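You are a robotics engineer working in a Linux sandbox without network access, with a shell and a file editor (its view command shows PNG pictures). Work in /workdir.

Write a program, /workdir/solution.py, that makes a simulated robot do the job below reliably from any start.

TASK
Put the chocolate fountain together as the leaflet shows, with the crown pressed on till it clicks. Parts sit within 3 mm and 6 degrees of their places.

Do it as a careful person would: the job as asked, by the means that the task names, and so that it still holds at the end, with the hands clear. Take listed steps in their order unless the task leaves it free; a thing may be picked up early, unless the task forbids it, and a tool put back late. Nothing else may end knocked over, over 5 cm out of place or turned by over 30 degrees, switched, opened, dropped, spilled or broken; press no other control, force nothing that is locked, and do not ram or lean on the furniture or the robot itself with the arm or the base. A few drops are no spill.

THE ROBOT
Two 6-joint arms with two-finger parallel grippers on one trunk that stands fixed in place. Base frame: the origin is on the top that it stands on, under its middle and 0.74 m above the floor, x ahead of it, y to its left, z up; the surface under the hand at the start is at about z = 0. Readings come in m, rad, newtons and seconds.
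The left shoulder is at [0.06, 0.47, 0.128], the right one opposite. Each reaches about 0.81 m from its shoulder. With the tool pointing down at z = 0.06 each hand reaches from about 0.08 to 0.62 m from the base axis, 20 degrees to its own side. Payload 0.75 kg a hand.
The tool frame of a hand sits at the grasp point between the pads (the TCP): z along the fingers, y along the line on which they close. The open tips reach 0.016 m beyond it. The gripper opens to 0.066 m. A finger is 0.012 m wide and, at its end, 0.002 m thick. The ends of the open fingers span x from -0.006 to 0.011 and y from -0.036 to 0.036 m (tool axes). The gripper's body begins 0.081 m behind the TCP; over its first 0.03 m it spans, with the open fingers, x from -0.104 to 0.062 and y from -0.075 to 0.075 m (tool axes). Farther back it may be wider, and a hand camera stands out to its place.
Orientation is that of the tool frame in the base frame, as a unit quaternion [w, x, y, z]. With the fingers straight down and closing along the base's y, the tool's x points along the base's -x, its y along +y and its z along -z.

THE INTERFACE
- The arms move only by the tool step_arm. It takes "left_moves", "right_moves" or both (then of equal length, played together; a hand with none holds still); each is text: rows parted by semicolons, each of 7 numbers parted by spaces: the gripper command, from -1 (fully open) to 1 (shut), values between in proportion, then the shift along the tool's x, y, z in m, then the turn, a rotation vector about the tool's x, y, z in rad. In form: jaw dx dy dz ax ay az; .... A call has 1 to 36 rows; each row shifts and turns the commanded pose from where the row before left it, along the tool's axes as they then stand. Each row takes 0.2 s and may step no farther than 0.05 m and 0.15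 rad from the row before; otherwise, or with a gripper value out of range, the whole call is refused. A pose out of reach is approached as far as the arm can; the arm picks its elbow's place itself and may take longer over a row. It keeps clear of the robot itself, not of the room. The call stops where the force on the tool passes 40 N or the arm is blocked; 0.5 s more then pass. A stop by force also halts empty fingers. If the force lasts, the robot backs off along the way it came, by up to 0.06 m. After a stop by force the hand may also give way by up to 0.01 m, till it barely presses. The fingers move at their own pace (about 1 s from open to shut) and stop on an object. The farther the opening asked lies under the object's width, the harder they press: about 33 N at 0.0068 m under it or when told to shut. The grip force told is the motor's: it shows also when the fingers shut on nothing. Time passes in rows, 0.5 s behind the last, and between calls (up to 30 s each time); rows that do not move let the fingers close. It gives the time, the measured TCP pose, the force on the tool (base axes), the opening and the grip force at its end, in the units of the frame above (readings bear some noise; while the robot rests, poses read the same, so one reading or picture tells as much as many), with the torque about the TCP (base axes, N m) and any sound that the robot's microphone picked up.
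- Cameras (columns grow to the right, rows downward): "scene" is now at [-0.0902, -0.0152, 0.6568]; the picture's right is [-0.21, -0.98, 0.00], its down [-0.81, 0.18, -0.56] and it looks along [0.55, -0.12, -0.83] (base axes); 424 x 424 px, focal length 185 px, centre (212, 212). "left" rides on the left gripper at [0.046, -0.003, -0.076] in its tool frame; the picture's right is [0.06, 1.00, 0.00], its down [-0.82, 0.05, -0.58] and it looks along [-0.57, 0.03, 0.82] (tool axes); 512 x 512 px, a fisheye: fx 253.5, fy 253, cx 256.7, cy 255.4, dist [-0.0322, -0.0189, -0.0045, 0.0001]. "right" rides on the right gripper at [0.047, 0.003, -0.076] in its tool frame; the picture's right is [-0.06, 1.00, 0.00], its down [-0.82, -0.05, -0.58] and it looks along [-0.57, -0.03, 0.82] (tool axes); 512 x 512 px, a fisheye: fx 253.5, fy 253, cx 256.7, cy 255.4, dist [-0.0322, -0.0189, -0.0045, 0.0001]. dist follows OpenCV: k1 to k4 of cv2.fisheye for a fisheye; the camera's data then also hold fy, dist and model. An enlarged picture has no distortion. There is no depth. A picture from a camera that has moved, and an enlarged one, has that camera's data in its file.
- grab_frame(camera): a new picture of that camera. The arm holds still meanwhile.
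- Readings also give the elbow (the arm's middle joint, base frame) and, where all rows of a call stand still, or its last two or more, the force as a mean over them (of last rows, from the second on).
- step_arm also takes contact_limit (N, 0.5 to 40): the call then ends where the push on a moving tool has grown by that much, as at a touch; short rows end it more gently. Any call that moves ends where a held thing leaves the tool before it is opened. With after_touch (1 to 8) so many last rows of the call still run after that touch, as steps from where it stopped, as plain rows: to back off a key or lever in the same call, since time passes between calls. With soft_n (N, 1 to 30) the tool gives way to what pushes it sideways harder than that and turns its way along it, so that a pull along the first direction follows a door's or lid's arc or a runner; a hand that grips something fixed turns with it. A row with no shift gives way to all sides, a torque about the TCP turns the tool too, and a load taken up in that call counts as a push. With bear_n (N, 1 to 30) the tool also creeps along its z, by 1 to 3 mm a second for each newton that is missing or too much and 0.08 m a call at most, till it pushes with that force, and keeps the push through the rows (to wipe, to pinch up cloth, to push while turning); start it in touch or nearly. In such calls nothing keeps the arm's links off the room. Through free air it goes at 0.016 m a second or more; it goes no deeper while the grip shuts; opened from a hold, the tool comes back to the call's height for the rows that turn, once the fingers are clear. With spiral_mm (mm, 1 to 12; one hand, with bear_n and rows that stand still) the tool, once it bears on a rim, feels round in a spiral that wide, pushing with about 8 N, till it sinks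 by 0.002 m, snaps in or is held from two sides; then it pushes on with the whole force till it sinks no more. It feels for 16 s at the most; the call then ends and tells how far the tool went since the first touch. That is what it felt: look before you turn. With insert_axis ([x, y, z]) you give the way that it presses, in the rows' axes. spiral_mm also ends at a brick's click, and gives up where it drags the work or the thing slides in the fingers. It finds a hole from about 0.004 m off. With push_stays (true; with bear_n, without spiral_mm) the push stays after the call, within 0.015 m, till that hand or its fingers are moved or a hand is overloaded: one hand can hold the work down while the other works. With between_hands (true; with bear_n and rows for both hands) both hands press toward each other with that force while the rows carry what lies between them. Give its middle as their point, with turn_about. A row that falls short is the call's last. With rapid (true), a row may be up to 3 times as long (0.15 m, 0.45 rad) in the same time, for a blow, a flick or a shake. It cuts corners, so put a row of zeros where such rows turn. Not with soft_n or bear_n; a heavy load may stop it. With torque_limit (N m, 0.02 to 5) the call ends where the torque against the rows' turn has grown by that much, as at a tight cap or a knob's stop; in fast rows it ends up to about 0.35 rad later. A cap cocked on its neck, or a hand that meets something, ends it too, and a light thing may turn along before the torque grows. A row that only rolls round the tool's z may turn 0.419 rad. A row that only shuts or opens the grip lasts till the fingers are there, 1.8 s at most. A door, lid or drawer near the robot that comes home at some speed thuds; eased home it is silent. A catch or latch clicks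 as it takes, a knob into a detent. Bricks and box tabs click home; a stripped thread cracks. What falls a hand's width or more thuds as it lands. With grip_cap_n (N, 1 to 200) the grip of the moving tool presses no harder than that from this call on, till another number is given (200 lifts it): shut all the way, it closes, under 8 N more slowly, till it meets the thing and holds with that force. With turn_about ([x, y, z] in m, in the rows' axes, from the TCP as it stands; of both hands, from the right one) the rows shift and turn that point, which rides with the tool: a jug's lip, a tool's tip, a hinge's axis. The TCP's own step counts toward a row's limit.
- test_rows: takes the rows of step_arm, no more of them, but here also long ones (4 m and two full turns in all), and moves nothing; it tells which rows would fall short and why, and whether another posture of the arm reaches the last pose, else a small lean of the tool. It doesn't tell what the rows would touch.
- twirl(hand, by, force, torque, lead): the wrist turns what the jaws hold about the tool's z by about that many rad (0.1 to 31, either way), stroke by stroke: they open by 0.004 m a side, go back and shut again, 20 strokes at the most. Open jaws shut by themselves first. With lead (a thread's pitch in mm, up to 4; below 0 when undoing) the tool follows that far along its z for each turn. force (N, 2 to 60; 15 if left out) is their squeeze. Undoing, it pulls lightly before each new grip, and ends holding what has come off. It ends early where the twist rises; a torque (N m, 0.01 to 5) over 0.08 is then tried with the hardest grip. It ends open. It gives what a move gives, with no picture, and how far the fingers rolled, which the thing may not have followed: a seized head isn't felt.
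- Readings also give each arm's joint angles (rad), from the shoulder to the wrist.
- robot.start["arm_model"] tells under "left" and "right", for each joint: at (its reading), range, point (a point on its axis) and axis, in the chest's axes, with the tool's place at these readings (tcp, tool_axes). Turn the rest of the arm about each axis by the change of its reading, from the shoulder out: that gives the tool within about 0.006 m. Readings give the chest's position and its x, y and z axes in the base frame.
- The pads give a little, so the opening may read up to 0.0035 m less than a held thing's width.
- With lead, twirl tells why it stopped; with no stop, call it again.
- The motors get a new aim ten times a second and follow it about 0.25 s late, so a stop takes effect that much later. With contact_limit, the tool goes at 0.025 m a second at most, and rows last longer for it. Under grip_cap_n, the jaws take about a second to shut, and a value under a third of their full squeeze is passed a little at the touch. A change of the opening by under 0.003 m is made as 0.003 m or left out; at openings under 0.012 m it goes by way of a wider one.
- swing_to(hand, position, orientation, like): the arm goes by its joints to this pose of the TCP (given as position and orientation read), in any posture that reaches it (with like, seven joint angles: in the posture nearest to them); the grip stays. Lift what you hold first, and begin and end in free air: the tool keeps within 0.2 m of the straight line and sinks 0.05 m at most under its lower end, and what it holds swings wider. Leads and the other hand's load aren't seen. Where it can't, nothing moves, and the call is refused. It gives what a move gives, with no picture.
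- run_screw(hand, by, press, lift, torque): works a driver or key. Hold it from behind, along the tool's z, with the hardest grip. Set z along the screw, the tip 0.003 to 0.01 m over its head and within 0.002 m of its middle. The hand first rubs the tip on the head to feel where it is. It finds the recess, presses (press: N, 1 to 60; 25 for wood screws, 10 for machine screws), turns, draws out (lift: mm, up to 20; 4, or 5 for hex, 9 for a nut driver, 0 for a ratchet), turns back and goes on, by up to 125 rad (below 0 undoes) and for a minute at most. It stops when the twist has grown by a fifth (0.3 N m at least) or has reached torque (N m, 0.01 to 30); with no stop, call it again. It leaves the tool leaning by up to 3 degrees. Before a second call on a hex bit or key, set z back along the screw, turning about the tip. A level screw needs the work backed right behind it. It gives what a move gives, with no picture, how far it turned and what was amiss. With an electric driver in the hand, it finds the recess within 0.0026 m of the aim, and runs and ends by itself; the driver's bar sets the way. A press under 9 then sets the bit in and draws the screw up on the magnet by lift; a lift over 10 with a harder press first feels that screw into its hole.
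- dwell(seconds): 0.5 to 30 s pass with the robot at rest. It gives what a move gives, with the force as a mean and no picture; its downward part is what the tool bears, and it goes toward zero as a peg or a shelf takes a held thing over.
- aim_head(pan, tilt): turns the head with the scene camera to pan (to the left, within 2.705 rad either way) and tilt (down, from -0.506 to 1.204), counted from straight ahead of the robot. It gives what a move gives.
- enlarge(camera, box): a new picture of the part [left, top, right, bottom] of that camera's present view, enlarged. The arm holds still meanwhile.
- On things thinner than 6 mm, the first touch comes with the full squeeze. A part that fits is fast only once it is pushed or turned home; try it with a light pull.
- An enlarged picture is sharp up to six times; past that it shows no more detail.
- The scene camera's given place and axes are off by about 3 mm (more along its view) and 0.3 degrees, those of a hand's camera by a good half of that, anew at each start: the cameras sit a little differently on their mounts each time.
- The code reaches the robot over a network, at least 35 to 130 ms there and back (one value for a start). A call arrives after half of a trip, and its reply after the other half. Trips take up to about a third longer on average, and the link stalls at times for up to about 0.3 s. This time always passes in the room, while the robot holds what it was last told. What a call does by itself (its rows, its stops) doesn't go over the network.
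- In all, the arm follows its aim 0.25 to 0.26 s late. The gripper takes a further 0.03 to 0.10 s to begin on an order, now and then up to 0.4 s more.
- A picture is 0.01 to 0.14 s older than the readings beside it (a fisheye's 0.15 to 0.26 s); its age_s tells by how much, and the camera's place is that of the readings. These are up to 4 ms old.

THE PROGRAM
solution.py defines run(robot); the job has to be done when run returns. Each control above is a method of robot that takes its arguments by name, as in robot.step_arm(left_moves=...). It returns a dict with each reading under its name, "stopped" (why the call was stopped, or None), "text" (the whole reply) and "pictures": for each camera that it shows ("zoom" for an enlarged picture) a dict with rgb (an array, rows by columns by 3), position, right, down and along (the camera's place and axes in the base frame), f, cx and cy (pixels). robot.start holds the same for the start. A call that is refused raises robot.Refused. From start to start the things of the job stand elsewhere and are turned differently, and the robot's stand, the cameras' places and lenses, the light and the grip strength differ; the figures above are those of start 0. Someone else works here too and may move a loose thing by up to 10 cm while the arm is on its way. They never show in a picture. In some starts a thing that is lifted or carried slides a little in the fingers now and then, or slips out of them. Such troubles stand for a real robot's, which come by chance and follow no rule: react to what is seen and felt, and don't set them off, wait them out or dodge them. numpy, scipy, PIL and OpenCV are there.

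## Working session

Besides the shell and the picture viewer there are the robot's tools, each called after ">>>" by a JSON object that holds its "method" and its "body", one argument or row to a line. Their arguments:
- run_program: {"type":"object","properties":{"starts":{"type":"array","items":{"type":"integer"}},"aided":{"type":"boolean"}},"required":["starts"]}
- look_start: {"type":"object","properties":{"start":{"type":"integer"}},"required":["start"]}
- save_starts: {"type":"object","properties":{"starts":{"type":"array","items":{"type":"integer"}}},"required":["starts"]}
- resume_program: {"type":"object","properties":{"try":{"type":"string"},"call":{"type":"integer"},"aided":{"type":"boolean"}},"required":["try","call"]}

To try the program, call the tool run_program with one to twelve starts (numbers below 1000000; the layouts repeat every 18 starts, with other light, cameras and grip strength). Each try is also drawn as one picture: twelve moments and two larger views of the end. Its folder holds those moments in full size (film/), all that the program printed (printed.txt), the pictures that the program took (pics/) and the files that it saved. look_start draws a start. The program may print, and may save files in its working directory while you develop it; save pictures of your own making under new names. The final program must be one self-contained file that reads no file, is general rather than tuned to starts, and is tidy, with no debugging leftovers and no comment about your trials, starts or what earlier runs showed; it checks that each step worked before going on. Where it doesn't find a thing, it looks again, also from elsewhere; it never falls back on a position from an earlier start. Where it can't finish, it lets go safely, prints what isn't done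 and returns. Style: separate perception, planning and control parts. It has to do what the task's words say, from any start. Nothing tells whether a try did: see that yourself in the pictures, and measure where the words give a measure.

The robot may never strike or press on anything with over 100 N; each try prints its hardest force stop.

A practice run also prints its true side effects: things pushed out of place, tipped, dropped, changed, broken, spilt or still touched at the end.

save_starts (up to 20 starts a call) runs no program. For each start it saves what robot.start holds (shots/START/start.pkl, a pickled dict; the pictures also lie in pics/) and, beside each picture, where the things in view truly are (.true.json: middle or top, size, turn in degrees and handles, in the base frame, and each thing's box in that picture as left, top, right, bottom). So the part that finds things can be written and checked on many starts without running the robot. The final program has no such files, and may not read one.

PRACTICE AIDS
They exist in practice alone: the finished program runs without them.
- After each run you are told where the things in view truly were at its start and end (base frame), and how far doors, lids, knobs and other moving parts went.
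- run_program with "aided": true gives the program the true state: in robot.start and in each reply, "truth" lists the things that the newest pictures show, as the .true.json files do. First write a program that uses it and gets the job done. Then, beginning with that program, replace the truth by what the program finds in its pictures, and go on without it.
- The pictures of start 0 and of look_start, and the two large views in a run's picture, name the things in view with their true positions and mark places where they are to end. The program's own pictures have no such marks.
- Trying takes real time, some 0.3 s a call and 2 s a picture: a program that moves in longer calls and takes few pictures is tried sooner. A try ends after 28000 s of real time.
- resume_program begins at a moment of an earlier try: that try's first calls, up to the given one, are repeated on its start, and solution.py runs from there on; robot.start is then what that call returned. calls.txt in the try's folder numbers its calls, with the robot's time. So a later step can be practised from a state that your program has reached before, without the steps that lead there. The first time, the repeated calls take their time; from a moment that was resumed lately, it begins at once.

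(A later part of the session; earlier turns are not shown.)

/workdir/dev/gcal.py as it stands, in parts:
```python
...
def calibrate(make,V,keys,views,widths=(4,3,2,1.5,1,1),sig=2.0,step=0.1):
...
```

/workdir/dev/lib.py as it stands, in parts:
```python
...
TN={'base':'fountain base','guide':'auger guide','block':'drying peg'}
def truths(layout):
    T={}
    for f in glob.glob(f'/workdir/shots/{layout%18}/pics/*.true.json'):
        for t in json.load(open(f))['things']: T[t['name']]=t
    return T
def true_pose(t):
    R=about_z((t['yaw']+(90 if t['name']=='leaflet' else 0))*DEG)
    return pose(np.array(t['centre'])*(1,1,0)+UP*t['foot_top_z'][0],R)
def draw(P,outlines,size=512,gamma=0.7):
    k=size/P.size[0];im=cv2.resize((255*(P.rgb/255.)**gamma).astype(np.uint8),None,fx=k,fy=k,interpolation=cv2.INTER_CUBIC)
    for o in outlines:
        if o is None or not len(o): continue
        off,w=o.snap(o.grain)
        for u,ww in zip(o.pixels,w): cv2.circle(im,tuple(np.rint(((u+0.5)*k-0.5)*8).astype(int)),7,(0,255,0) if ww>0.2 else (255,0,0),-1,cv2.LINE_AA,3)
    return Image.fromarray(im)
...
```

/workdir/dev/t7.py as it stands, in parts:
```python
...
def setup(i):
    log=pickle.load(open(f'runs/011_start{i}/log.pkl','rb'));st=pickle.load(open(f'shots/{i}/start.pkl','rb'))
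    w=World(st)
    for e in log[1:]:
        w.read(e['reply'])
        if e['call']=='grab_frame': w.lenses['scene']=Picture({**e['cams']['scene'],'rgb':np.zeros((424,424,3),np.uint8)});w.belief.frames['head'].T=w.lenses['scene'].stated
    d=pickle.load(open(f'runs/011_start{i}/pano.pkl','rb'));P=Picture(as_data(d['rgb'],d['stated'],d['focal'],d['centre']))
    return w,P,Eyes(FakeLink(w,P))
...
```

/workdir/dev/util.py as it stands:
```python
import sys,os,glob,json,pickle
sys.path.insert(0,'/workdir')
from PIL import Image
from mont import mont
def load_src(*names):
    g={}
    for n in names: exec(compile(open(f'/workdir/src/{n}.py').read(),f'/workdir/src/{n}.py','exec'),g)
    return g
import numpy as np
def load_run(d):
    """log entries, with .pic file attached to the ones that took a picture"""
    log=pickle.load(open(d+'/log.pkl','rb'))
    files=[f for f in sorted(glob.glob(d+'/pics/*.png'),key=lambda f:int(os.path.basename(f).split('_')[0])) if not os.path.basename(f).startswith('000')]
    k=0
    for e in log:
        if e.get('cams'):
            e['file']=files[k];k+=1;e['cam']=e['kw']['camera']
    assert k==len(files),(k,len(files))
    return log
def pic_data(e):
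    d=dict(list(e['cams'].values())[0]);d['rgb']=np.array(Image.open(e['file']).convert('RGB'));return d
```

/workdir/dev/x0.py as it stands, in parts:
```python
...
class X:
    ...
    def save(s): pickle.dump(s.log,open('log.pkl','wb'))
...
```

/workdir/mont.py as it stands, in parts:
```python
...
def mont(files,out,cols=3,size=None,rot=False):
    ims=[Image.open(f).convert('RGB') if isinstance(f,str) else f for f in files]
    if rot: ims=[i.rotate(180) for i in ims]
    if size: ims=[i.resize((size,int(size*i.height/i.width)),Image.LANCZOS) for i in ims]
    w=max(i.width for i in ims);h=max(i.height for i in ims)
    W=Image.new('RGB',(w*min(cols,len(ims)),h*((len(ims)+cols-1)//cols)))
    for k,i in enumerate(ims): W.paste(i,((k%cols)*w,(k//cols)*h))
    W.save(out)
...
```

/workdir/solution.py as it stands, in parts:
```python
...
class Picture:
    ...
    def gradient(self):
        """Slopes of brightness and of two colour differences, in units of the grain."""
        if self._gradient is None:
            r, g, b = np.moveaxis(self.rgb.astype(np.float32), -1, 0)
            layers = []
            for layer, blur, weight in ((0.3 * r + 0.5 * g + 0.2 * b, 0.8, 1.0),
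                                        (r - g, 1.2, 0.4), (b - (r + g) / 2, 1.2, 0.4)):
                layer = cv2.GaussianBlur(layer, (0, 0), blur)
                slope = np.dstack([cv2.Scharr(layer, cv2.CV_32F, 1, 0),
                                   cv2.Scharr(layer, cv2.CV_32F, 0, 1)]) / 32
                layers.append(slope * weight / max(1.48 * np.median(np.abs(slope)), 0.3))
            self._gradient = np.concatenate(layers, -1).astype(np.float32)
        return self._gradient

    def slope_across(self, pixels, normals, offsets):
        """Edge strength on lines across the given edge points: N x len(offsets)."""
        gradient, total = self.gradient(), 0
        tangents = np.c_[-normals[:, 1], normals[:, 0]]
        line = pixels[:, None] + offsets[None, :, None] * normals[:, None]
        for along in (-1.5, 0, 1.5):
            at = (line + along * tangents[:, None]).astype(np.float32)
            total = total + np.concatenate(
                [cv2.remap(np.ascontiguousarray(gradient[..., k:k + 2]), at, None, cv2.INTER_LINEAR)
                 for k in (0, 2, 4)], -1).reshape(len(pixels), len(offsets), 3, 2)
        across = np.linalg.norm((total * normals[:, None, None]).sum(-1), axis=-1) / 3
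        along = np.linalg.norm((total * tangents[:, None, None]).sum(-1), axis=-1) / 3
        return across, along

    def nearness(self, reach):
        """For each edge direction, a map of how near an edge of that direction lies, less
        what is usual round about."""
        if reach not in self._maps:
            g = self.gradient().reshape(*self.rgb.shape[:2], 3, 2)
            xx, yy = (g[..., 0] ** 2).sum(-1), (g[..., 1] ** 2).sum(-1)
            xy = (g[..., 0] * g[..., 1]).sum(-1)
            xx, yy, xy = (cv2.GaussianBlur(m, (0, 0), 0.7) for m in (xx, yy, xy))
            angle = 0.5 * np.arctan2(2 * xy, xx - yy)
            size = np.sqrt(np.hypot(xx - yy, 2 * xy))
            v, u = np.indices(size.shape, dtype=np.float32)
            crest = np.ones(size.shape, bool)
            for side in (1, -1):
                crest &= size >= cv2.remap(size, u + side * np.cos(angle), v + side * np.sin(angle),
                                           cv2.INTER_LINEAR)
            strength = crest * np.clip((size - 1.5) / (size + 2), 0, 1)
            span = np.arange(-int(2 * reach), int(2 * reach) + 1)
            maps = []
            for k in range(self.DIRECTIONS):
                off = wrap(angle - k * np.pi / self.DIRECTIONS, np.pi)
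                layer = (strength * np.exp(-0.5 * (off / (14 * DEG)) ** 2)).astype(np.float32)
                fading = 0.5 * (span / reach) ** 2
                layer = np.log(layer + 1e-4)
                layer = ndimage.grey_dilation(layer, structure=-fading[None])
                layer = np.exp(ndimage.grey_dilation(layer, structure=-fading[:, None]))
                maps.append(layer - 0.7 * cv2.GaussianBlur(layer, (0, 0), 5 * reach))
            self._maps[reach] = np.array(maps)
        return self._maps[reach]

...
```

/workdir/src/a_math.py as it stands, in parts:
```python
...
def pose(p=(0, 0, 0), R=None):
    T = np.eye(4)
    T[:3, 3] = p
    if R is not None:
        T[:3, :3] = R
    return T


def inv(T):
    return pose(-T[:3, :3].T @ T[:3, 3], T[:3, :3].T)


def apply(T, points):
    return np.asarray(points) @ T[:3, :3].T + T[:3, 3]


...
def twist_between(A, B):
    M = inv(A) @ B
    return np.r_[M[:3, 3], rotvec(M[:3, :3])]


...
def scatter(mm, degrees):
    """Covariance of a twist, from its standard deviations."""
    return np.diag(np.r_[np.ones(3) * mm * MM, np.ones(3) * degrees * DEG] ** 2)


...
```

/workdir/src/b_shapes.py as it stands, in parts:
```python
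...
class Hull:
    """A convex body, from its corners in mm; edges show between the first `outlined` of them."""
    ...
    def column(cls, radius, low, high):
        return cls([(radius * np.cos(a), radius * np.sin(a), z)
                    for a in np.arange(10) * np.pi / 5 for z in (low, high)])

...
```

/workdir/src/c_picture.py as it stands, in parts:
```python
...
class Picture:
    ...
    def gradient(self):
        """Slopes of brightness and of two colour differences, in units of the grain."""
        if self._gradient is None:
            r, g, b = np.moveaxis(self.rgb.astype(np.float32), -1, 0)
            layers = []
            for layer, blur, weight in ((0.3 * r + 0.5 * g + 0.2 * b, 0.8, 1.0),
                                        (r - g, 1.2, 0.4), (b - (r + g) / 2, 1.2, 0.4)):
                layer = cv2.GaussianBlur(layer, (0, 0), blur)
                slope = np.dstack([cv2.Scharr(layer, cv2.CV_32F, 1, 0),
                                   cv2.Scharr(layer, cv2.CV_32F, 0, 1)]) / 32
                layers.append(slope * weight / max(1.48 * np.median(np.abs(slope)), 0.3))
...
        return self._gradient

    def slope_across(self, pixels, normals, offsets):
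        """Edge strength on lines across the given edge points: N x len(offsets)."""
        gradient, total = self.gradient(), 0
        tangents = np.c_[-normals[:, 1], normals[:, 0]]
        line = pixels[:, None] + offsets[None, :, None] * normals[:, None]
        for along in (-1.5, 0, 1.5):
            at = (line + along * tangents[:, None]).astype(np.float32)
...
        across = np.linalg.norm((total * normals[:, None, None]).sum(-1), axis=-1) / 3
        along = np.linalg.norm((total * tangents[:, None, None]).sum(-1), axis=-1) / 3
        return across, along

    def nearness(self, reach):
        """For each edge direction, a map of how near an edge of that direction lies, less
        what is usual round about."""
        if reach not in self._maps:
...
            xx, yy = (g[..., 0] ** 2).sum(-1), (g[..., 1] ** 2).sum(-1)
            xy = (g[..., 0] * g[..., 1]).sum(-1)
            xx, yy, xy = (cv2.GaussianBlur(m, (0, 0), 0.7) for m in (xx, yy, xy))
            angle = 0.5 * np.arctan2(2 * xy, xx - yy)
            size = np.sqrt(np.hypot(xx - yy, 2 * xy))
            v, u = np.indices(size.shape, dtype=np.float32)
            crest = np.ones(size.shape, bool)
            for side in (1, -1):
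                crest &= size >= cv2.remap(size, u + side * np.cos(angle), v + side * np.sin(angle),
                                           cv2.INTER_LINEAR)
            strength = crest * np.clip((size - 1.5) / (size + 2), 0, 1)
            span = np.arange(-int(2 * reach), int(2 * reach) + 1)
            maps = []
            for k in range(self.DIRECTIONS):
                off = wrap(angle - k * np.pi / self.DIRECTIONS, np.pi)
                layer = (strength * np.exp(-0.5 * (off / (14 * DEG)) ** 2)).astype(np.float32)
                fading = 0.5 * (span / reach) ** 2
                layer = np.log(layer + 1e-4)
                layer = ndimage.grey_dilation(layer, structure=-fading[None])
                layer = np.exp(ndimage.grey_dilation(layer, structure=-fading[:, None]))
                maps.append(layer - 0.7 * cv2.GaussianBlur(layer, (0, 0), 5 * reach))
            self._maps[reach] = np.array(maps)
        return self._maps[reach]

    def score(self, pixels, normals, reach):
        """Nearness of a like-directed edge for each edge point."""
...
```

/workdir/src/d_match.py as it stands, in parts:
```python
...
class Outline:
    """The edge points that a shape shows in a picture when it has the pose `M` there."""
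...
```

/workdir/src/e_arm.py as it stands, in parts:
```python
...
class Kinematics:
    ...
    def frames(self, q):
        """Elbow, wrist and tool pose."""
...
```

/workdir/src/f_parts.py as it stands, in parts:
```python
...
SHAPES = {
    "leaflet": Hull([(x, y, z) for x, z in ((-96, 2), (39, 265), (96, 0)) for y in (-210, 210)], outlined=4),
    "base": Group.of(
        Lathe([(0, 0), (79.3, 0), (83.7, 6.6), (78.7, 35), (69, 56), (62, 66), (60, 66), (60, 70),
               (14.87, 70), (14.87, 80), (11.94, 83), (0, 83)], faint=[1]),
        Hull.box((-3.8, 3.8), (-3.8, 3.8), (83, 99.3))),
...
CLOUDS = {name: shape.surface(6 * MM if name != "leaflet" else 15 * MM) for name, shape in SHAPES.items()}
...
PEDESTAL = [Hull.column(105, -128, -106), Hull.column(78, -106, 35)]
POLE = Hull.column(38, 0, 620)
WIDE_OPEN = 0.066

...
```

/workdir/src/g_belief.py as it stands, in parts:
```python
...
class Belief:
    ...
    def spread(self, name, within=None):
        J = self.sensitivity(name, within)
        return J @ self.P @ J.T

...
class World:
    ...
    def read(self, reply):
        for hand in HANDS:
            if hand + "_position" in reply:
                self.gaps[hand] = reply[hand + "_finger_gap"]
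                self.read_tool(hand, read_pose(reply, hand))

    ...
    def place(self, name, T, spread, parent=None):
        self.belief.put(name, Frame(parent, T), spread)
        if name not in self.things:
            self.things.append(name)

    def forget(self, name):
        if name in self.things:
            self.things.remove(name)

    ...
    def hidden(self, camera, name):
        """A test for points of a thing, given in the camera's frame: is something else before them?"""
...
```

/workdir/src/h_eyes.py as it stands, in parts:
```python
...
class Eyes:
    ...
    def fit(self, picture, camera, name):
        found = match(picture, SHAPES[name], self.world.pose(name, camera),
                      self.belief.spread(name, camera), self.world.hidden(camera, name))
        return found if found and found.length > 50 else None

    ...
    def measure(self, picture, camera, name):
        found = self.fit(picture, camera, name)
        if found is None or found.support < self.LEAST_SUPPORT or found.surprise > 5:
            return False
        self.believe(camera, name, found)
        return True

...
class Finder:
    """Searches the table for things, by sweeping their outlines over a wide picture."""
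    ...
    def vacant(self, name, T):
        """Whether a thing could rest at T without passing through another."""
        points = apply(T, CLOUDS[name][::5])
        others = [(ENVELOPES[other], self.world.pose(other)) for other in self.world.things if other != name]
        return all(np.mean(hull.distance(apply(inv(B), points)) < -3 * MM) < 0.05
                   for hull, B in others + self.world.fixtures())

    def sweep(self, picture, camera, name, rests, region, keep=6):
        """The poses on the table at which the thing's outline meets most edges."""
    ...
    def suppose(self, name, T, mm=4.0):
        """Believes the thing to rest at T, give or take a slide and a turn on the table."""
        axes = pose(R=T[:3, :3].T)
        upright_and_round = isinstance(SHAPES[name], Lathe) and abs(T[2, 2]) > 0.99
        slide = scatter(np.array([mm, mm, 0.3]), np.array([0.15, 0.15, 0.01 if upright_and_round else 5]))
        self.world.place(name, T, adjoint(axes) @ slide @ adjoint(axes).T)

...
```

```bash
cd /workdir && python - <<'E'
s=open('/workdir/src/c_picture.py').read()
s=s.replace("            self._gradient = np.concatenate(layers, -1).astype(np.float32)\n","            self._gradient = [layer.astype(np.float32) for layer in layers]\n")
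s=s.replace('''            total = total + np.concatenate(
                [cv2.remap(np.ascontiguousarray(gradient[..., k:k + 2]), at, None, cv2.INTER_LINEAR)
                 for k in (0, 2, 4)], -1).reshape(len(pixels), len(offsets), 3, 2)
''','''            total = total + np.stack([cv2.remap(layer, at, None, cv2.INTER_LINEAR) for layer in gradient], -2)
''')
s=s.replace("            g = self.gradient().reshape(*self.rgb.shape[:2], 3, 2)\n","            g = np.stack(self.gradient(), -2)\n")
open('/workdir/src/c_picture.py','w').write(s)
E
cat > dev/t8.py <<'E'
from t7 import *
w,P,eyes=setup(0);F=Finder(eyes);TT=truths(0);outs=[]
for n in ['base','large tier','block','crown','guide','leaflet']:
    T=true_pose(TT[TN.get(n,n)]);F.suppose(n,T);t=time.time();f=eyes.fit(P,'scene',n);t=time.time()-t
    o=Outline(P,SHAPES[n],f.M,gap=4,most=90);print(n,f.support,f.outline.share,f.twist*1e3,P.score(o.pixels,o.normals,2.0).mean(),t,F.vacant(n,T),w.hidden('scene',n)(apply(f.M,CLOUDS[n][::11])).mean());outs.append(f.outline);w.forget(n)
    c=F.sweep(P,'scene',n,[pose(R=T[:3,:3])],F.TABLE);print([tuple(np.round(x[:2,3],3)) for x in c][:3],T[:2,3])
draw(P,outs,1696).save('pics/a.png')
E
python dev/t8.py
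```

```text
base 0.64841090682159 0.10613207547169812 [ 1.89 -3.3   0.55 -2.24 -1.73 -2.11] 0.52984965 1.1262822151184082 True 0.8739495798319328
[(np.float64(0.149), np.float64(-0.286)), (np.float64(0.291), np.float64(0.148)), (np.float64(0.485), np.float64(-0.292))] [ 0.23 -0.08]
large tier 0.6913253583807047 1.0 [ 3.67  3.37 -1.56  1.98 -2.96 -1.18] 0.4681027 0.0982975959777832 True 0.0
[(np.float64(0.174), np.float64(-0.317)), (np.float64(0.218), np.float64(0.349)), (np.float64(0.227), np.float64(-0.531))] [ 0.18 -0.31]Traceback (most recent call last):
  File "/workdir/dev/t8.py", line 5, in <module>
    o=Outline(P,SHAPES[n],f.M,gap=4,most=90);print(n,f.support,f.outline.share,f.twist*1e3,P.score(o.pixels,o.normals,2.0).mean(),t,F.vacant(n,T),w.hidden('scene',n)(apply(f.M,CLOUDS[n][::11])).mean());outs.append(f.outline);w.forget(n)
                          ^^^
AttributeError: 'NoneType' object has no attribute 'M'
```

View /workdir/runs/011_start0/film.png

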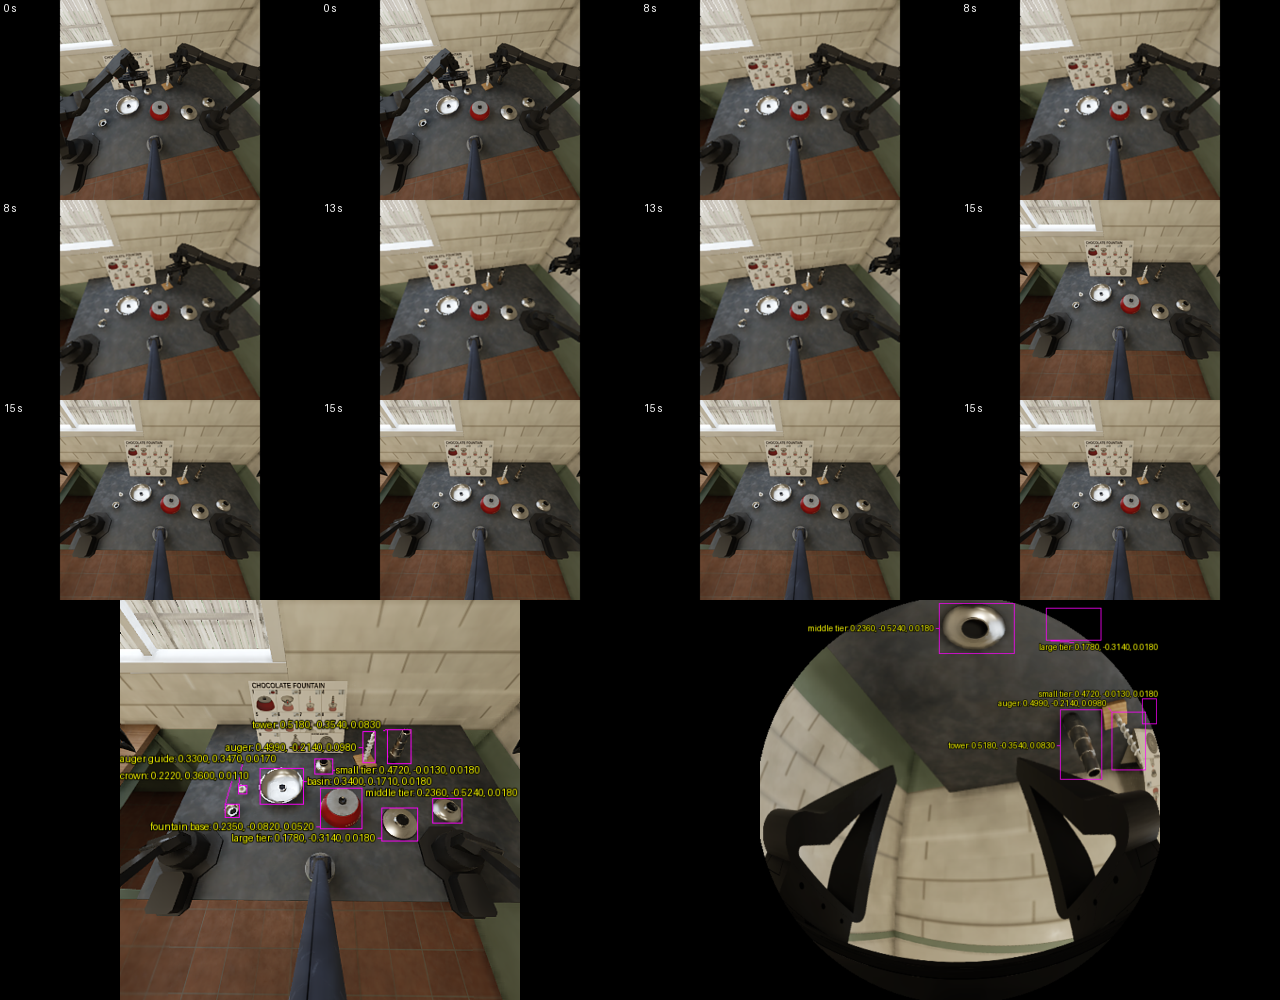

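```bash
cd /workdir && python - <<'E'
s=open('/workdir/src/f_parts.py').read()
s=s.replace("POLE = Hull.column(38, 0, 620)\n","MAST = Hull([(x + dx, y, z) for x, z, r in ((0, 0, 45), (-150, 600, 22)) for dx in (-r, r) for y in (-r, r)])\n")
open('/workdir/src/f_parts.py','w').write(s)
s=open('/workdir/src/g_belief.py').read()
s=s.replace("POLE","MAST")
open('/workdir/src/g_belief.py','w').write(s)
E
cat > dev/t9.py <<'E'
from t7 import *
import gcal
views=[]
mk=lambda v:Hull([(x,y,z) for x,z in((v['x0'],v['z0']),(v['x1'],v['z1']),(96,0)) for y in(-v['w'],v['w'])],outlined=4)
V=dict(x0=-96,z0=2,x1=39,z1=265,w=210)
for i in (0,1,4,8,9,3):
    w,P,eyes=setup(i);F=Finder(eyes);TT=truths(i)
    for n in ['base','basin','large tier','middle tier','small tier']:
        w.place(n,true_pose(TT[TN.get(n,n)]),scatter(.4,.01));eyes.measure(P,'scene',n)
    T=true_pose(TT['leaflet']);M=inv(w.pose('scene'))@T;w.place('leaflet',T,scatter(.5,np.array([.01,.01,.3])))
    views.append(dict(P=P,M=M,M0=M,C=w.belief.spread('leaflet','scene')));print(i,twist_between(pose(),w.belief.frames['scene'].T)*[1e3,1e3,1e3,57,57,57])
gcal.calibrate(mk,V,['x0','x1','z1','w'],views,widths=(12,8,6,4,3,2,1.5,1,1),sig=20)
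mont([draw(v['P'],[v['o']],1696).crop((100,0,1100,700)) for v in views[:4]],'pics/a.png',2)
E
python dev/t9.py
```

```text
0 [-1.69  0.21  1.15  0.18 -0.12 -0.3 ]
1 [-4.12  1.69 -0.76  0.25 -0.    0.47]
4 [2.79 0.14 4.64 0.01 0.35 0.06]
8 [-3.27  3.46 -0.22 -0.15  0.12  0.16]
9 [-1.53 -0.53 -3.79  0.16  0.27 -0.18]
3 [-2.18  0.86  2.64 -0.15  0.06 -0.18]
x0=-95.51(0.40) x1=51.96(0.59) z1=257.29(0.31) w=210.42(0.16) | sup [0.64 0.7  0.65 0.63 0.71 0.66]
```

View /workdir/pics/a.png

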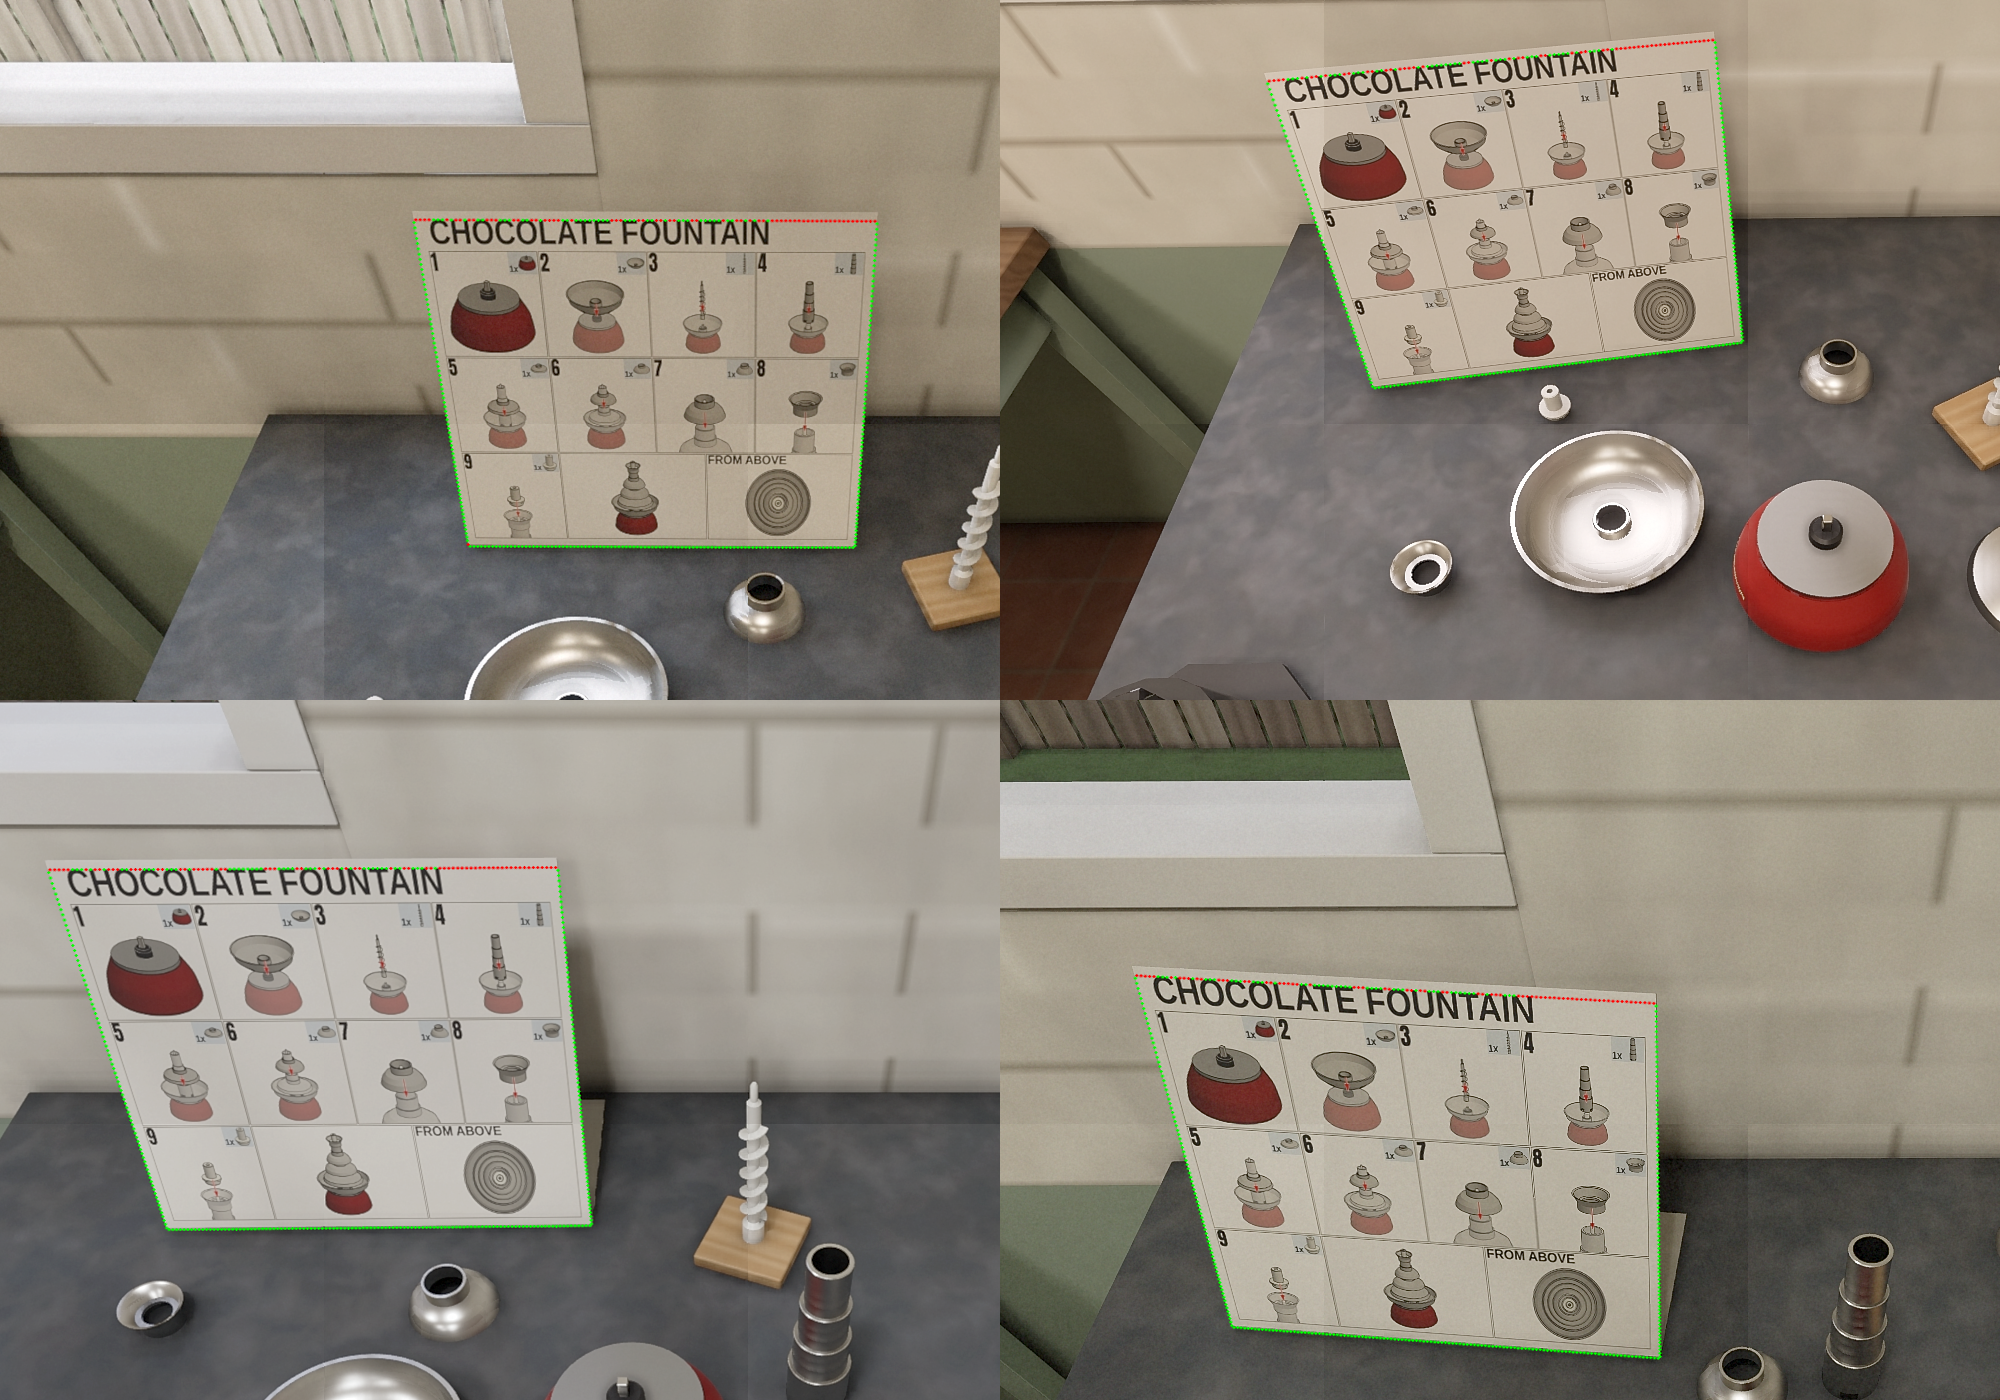

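```bash
cd /workdir && sed -i 's/((-96, 2), (39, 265), (96, 0)) for y in (-210, 210)\], outlined=4)/((-95.5, 2), (56, 264), (96, 0)) for y in (-210.3, 210.3)],\n                    outlined=4)/' src/f_parts.py && (python dev/t7.py 0 1 2 3 4 5 > /tmp/a.txt & python dev/t7.py 6 7 8 9 10 11 > /tmp/b.txt; wait; cat /tmp/a.txt /tmp/b.txt)
```

```text
0 44 
  base         rank [0] score 0.67 next 0.31 err [-0.7  -3.17] t 2.9 4.1
  basin        rank [0] score 0.81 next 0.22 err [-3.23 -5.21] t 1.7 0.7
  leaflet      rank [0] score 0.78 next 0.49 err [-4.68 -4.85] t 9.0 0.6
  large tier   rank [0] score 0.68 next 0.20 err [-3.81 -2.41] t 1.6 0.5
  middle tier  rank [0] score 0.53 next 0.26 err [-4.65 -3.54] t 1.6 0.4
  small tier   rank [0] score 0.52 next 0.24 err [-4.1  -3.65] t 1.6 0.3
  block        rank [0] score 0.55 next 0.24 err [-5.04 -3.67] t 12.7 0.3
  tower        rank [0] score 0.65 next 0.28 err [-5.02 -4.08] t 1.7 0.5
  crown        rank [0] score 0.65 next 0.23 err [-1.33 -4.29] t 1.4 0.3
  guide        rank [0] score 0.74 next 0.31 err [-2.48 -4.38] t 1.5 0.3
1 35 
  base         rank [0] score 0.72 next 0.36 err [ 0.29 -4.52] t 2.4 1.5
  basin        rank [0] score 0.88 next 0.24 err [-4.1  -4.98] t 1.3 0.7
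  leaflet      rank [0] score 0.85 next 0.56 err [-6.8  -2.61] t 7.7 0.5
  large tier   rank [0] score 0.79 next 0.23 err [ 0.22 -3.8 ] t 1.4 0.6
  middle tier  rank [0] score 0.63 next 0.29 err [ 2.52 -5.5 ] t 1.2 0.4
  small tier   rank [0] score 0.67 next 0.28 err [-2.55 -2.18] t 1.2 0.3
  block        rank [0] score 0.66 next 0.27 err [-0.42 -2.97] t 10.5 0.3
  tower        rank [0] score 0.76 next 0.30 err [ 1.78 -3.55] t 1.6 0.5
  crown        rank [5] score 0.73 next 0.26 err [-6.38 -8.13] t 1.1 0.2
  guide        rank [0] score 0.76 next 0.30 err [-6.42 -4.95] t 1.1 0.3
2 36 
  base         rank [0] score 0.68 next 0.33 err [-0.98  1.61] t 2.3 2.9
  basin        rank [0] score 0.86 next 0.24 err [-2.03 -0.87] t 1.4 0.6
  leaflet      rank [0] score 0.83 next 0.53 err [-3.18 -0.77] t 7.8 0.4
  large tier   rank [0] score 0.71 next 0.22 err [-3.52  0.72] t 1.4 0.5
  middle tier  rank [0] score 0.61 next 0.25 err [-4.1   0.52] t 1.3 0.4
  small tier   rank [0] score 0.54 next 0.33 err [-3.65 -0.17] t 1.2 0.3
  block        rank [4] score 0.66 next 0.65 err [-0.36 -0.14] t 10.7 0.3
  tower        rank [0] score 0.64 next 0.21 err [-1.49 -0.02] t 1.5 0.6
  crown        rank [0] score 0.73 next 0.23 err [ 0.57 -0.95] t 1.1 0.2
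  guide        rank [0] score 0.73 next 0.30 err [ 0.77 -1.4 ] t 1.1 0.3
3 42 
  base         rank [0] score 0.71 next 0.36 err [ 3.01 -1.19] t 2.5 3.0
  basin        rank [0] score 0.83 next 0.24 err [ 1.04 -4.12] t 1.5 0.7
  leaflet      rank [0] score 0.87 next 0.55 err [-0.71 -4.14] t 9.7 0.5
  large tier   rank [0] score 0.77 next 0.21 err [-0.36 -2.24] t 1.6 0.6
  middle tier  rank [0] score 0.61 next 0.25 err [-0.26 -3.03] t 1.5 0.4
  small tier   rank [0] score 0.59 next 0.31 err [ 0.01 -3.67] t 1.4 0.4
  block        rank [0] score 0.68 next 0.68 err [-0.84 -2.85] t 11.9 0.3
  tower        rank [0] score 0.72 next 0.29 err [-1.15 -2.91] t 1.7 0.5
  crown        rank [0] score 0.71 next 0.23 err [ 1.19 -3.85] t 1.4 0.4
  guide        rank [0] score 0.72 next 0.32 err [ 0.79 -4.74] t 1.4 0.3
4 54 
  base         rank [0] score 0.70 next 0.37 err [0.87 7.56] t 3.6 4.6
  basin        rank [0] score 0.86 next 0.23 err [-3.55  5.39] t 2.0 0.8
  leaflet      rank [2] score 0.87 next 0.54 err [ 2.59 12.45] t 10.6 0.7
  large tier   rank [0] score 0.81 next 0.21 err [3.35 8.72] t 1.9 0.8
  middle tier  rank [0] score 0.64 next 0.26 err [5.65 7.99] t 1.9 0.5
  small tier   rank [0] score 0.65 next 0.36 err [1.29 9.51] t 2.0 0.4
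  block        rank [0] score 0.60 next 0.41 err [1.93 9.65] t 17.1 0.3
  tower        rank [0] score 0.77 next 0.20 err [2.16 8.77] t 2.1 0.6
  crown        rank [0] score 0.65 next 0.21 err [-0.32  8.85] t 1.8 0.4
  guide        rank [0] score 0.73 next 0.31 err [-0.18  7.36] t 1.8 0.3
5 54 
  base         rank [0] score 0.67 next 0.30 err [1.03 0.29] t 3.6 4.4
  basin        rank [0] score 0.88 next 0.22 err [-3.27 -0.49] t 2.0 0.8
  leaflet      rank [0] score 0.81 next 0.53 err [-4.85  3.24] t 11.1 0.6
  large tier   rank [0] score 0.74 next 0.22 err [1.66 0.04] t 2.1 0.6
  middle tier  rank [0] score 0.61 next 0.25 err [2.65 1.5 ] t 2.0 0.4
  small tier   rank [0] score 0.59 next 0.31 err [-2.49  1.05] t 1.9 0.4
  block        rank [0] score 0.61 next 0.32 err [-0.46  2.09] t 16.3 0.3
  tower        rank [0] score 0.71 next 0.29 err [-1.86  1.24] t 2.3 0.4
  crown        rank [0] score 0.66 next 0.22 err [-3.89  0.86] t 1.9 0.4
  guide        rank [0] score 0.75 next 0.30 err [-4.95 -0.83] t 1.9 0.3
6 50 
  base         rank [0] score 0.73 next 0.33 err [-0.4   0.32] t 3.3 4.4
  basin        rank [0] score 0.89 next 0.26 err [-1.73 -1.67] t 1.9 0.8
  leaflet      rank [0] score 0.86 next 0.55 err [-2.69 -0.93] t 10.5 0.6
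  large tier   rank [0] score 0.81 next 0.23 err [-1.23 -1.45] t 1.8 0.7
  middle tier  rank [0] score 0.66 next 0.25 err [-1.19 -1.28] t 1.8 0.4
  small tier   rank [0] score 0.66 next 0.29 err [-2.84 -0.8 ] t 1.8 0.3
  block        rank [0] score 0.62 next 0.34 err [-2.31 -0.54] t 14.8 0.3
  tower        rank [0] score 0.76 next 0.34 err [-1.26 -0.38] t 2.2 0.5
  crown        rank [0] score 0.74 next 0.23 err [-3.19 -1.28] t 1.7 0.3
  guide        rank [0] score 0.74 next 0.32 err [-3.87 -3.11] t 1.7 0.3
7 55 
  base         rank [0] score 0.68 next 0.32 err [ 3.75 -2.75] t 3.5 4.0
  basin        rank [0] score 0.87 next 0.24 err [ 0.57 -4.49] t 2.0 0.9
  leaflet      rank [1] score 0.79 next 0.52 err None t 11.5 0.6
  large tier   rank [0] score 0.71 next 0.20 err [ 6.15 -2.66] t 2.2 0.8
  middle tier  rank [0] score 0.59 next 0.24 err [ 7.59 -2.21] t 2.1 0.4
  small tier   rank [0] score 0.61 next 0.24 err [ 5.11 -2.77] t 2.0 0.4
  block        rank [0] score 0.55 next 0.29 err [ 5.03 -2.73] t 17.0 0.3
  tower        rank [0] score 0.65 next 0.44 err [ 7.29 -3.56] t 2.2 0.4
  crown        rank [0] score 0.67 next 0.20 err [ 2.55 -3.33] t 1.8 0.3
  guide        rank [0] score 0.74 next 0.12 err [ 2.03 -4.02] t 1.9 0.3
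8 50 
  base         rank [0] score 0.68 next 0.32 err [ 6.67 -1.79] t 3.0 4.0
  basin        rank [0] score 0.84 next 0.18 err [ 3.52 -2.86] t 1.9 0.7
  leaflet      rank [0] score 0.85 next 0.52 err [ 1.97 -1.06] t 9.8 0.7
  large tier   rank [0] score 0.68 next 0.22 err [ 5.72 -2.87] t 1.9 0.7
  middle tier  rank [0] score 0.64 next 0.23 err [ 6.58 -1.78] t 1.9 0.5
  small tier   rank [0] score 0.58 next 0.30 err [ 4.45 -1.61] t 1.9 0.4
  block        rank [0] score 0.59 next 0.31 err [ 4.47 -1.97] t 15.5 0.3
  tower        rank [0] score 0.65 next 0.30 err [ 4.42 -1.67] t 2.0 0.5
  crown        rank [0] score 0.63 next 0.24 err [ 3.53 -3.19] t 1.7 0.4
  guide        rank [0] score 0.74 next 0.31 err [ 3.23 -2.86] t 1.9 0.3
9 39 
  base         rank [0] score 0.72 next 0.26 err [-0.01  1.7 ] t 2.5 3.1
  basin        rank [0] score 0.90 next 0.25 err [-1.14 -1.1 ] t 1.5 0.6
  leaflet      rank [0] score 0.87 next 0.54 err [-2.48 -0.73] t 8.3 0.5
  large tier   rank [0] score 0.73 next 0.25 err [-0.52  0.61] t 1.3 0.6
  middle tier  rank [0] score 0.59 next 0.28 err [0.79 0.18] t 1.3 0.5
  small tier   rank [0] score 0.59 next 0.27 err [-1.02 -0.92] t 1.3 0.3
  block        rank [0] score 0.72 next 0.58 err [-0.76  0.38] t 11.9 0.3
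  tower        rank [0] score 0.71 next 0.24 err [ 0.56 -0.26] t 1.7 0.6
  crown        rank [0] score 0.76 next 0.26 err [-1.43 -1.08] t 1.3 0.3
  guide        rank [0] score 0.77 next 0.33 err [-1.28 -1.87] t 1.2 0.3
10 36 
  base         rank [0] score 0.72 next 0.32 err [-0.66 -0.23] t 2.5 1.6
  basin        rank [0] score 0.86 next 0.25 err [-4.01 -2.14] t 1.5 0.7
  leaflet      rank [4] score 0.84 next 0.84 err [0.22 0.68] t 7.9 0.6
  large tier   rank [0] score 0.77 next 0.22 err [2.   0.29] t 1.4 0.5
  middle tier  rank [0] score 0.62 next 0.22 err [ 3.51 -0.95] t 1.3 0.4
  small tier   rank [0] score 0.58 next 0.29 err [ 0.99 -0.65] t 1.2 0.3
  block        rank [0] score 0.60 next 0.30 err [1.13 0.08] t 11.0 0.3
  tower        rank [0] score 0.71 next 0.24 err [ 2.56 -0.28] t 1.5 0.4
  crown        rank [0] score 0.72 next 0.27 err [-0.55 -1.33] t 1.1 0.3
  guide        rank [0] score 0.72 next 0.30 err [-0.5  -0.21] t 1.1 0.3
11 37 
  base         rank [0] score 0.70 next 0.33 err [-0.93 -3.97] t 2.3 1.4
  basin        rank [0] score 0.88 next 0.22 err [-3.62 -5.22] t 1.4 0.6
  leaflet      rank [0] score 0.85 next 0.53 err [-3.44 -4.68] t 8.9 0.5
  large tier   rank [0] score 0.74 next 0.23 err [-1.73 -3.34] t 1.6 0.6
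  middle tier  rank [0] score 0.65 next 0.25 err [-1.58 -4.33] t 1.3 0.3
  small tier   rank [0] score 0.65 next 0.36 err [-2.59 -4.77] t 1.2 0.3
  block        rank [0] score 0.60 next 0.29 err [-2.35 -4.04] t 10.8 0.3
  tower        rank [0] score 0.72 next 0.31 err [-2.44 -3.68] t 1.6 0.5
  crown        rank [0] score 0.73 next 0.25 err [-1.81 -4.42] t 1.2 0.3
  guide        rank [0] score 0.78 next 0.30 err [-2.36 -5.12] t 1.2 0.3
```

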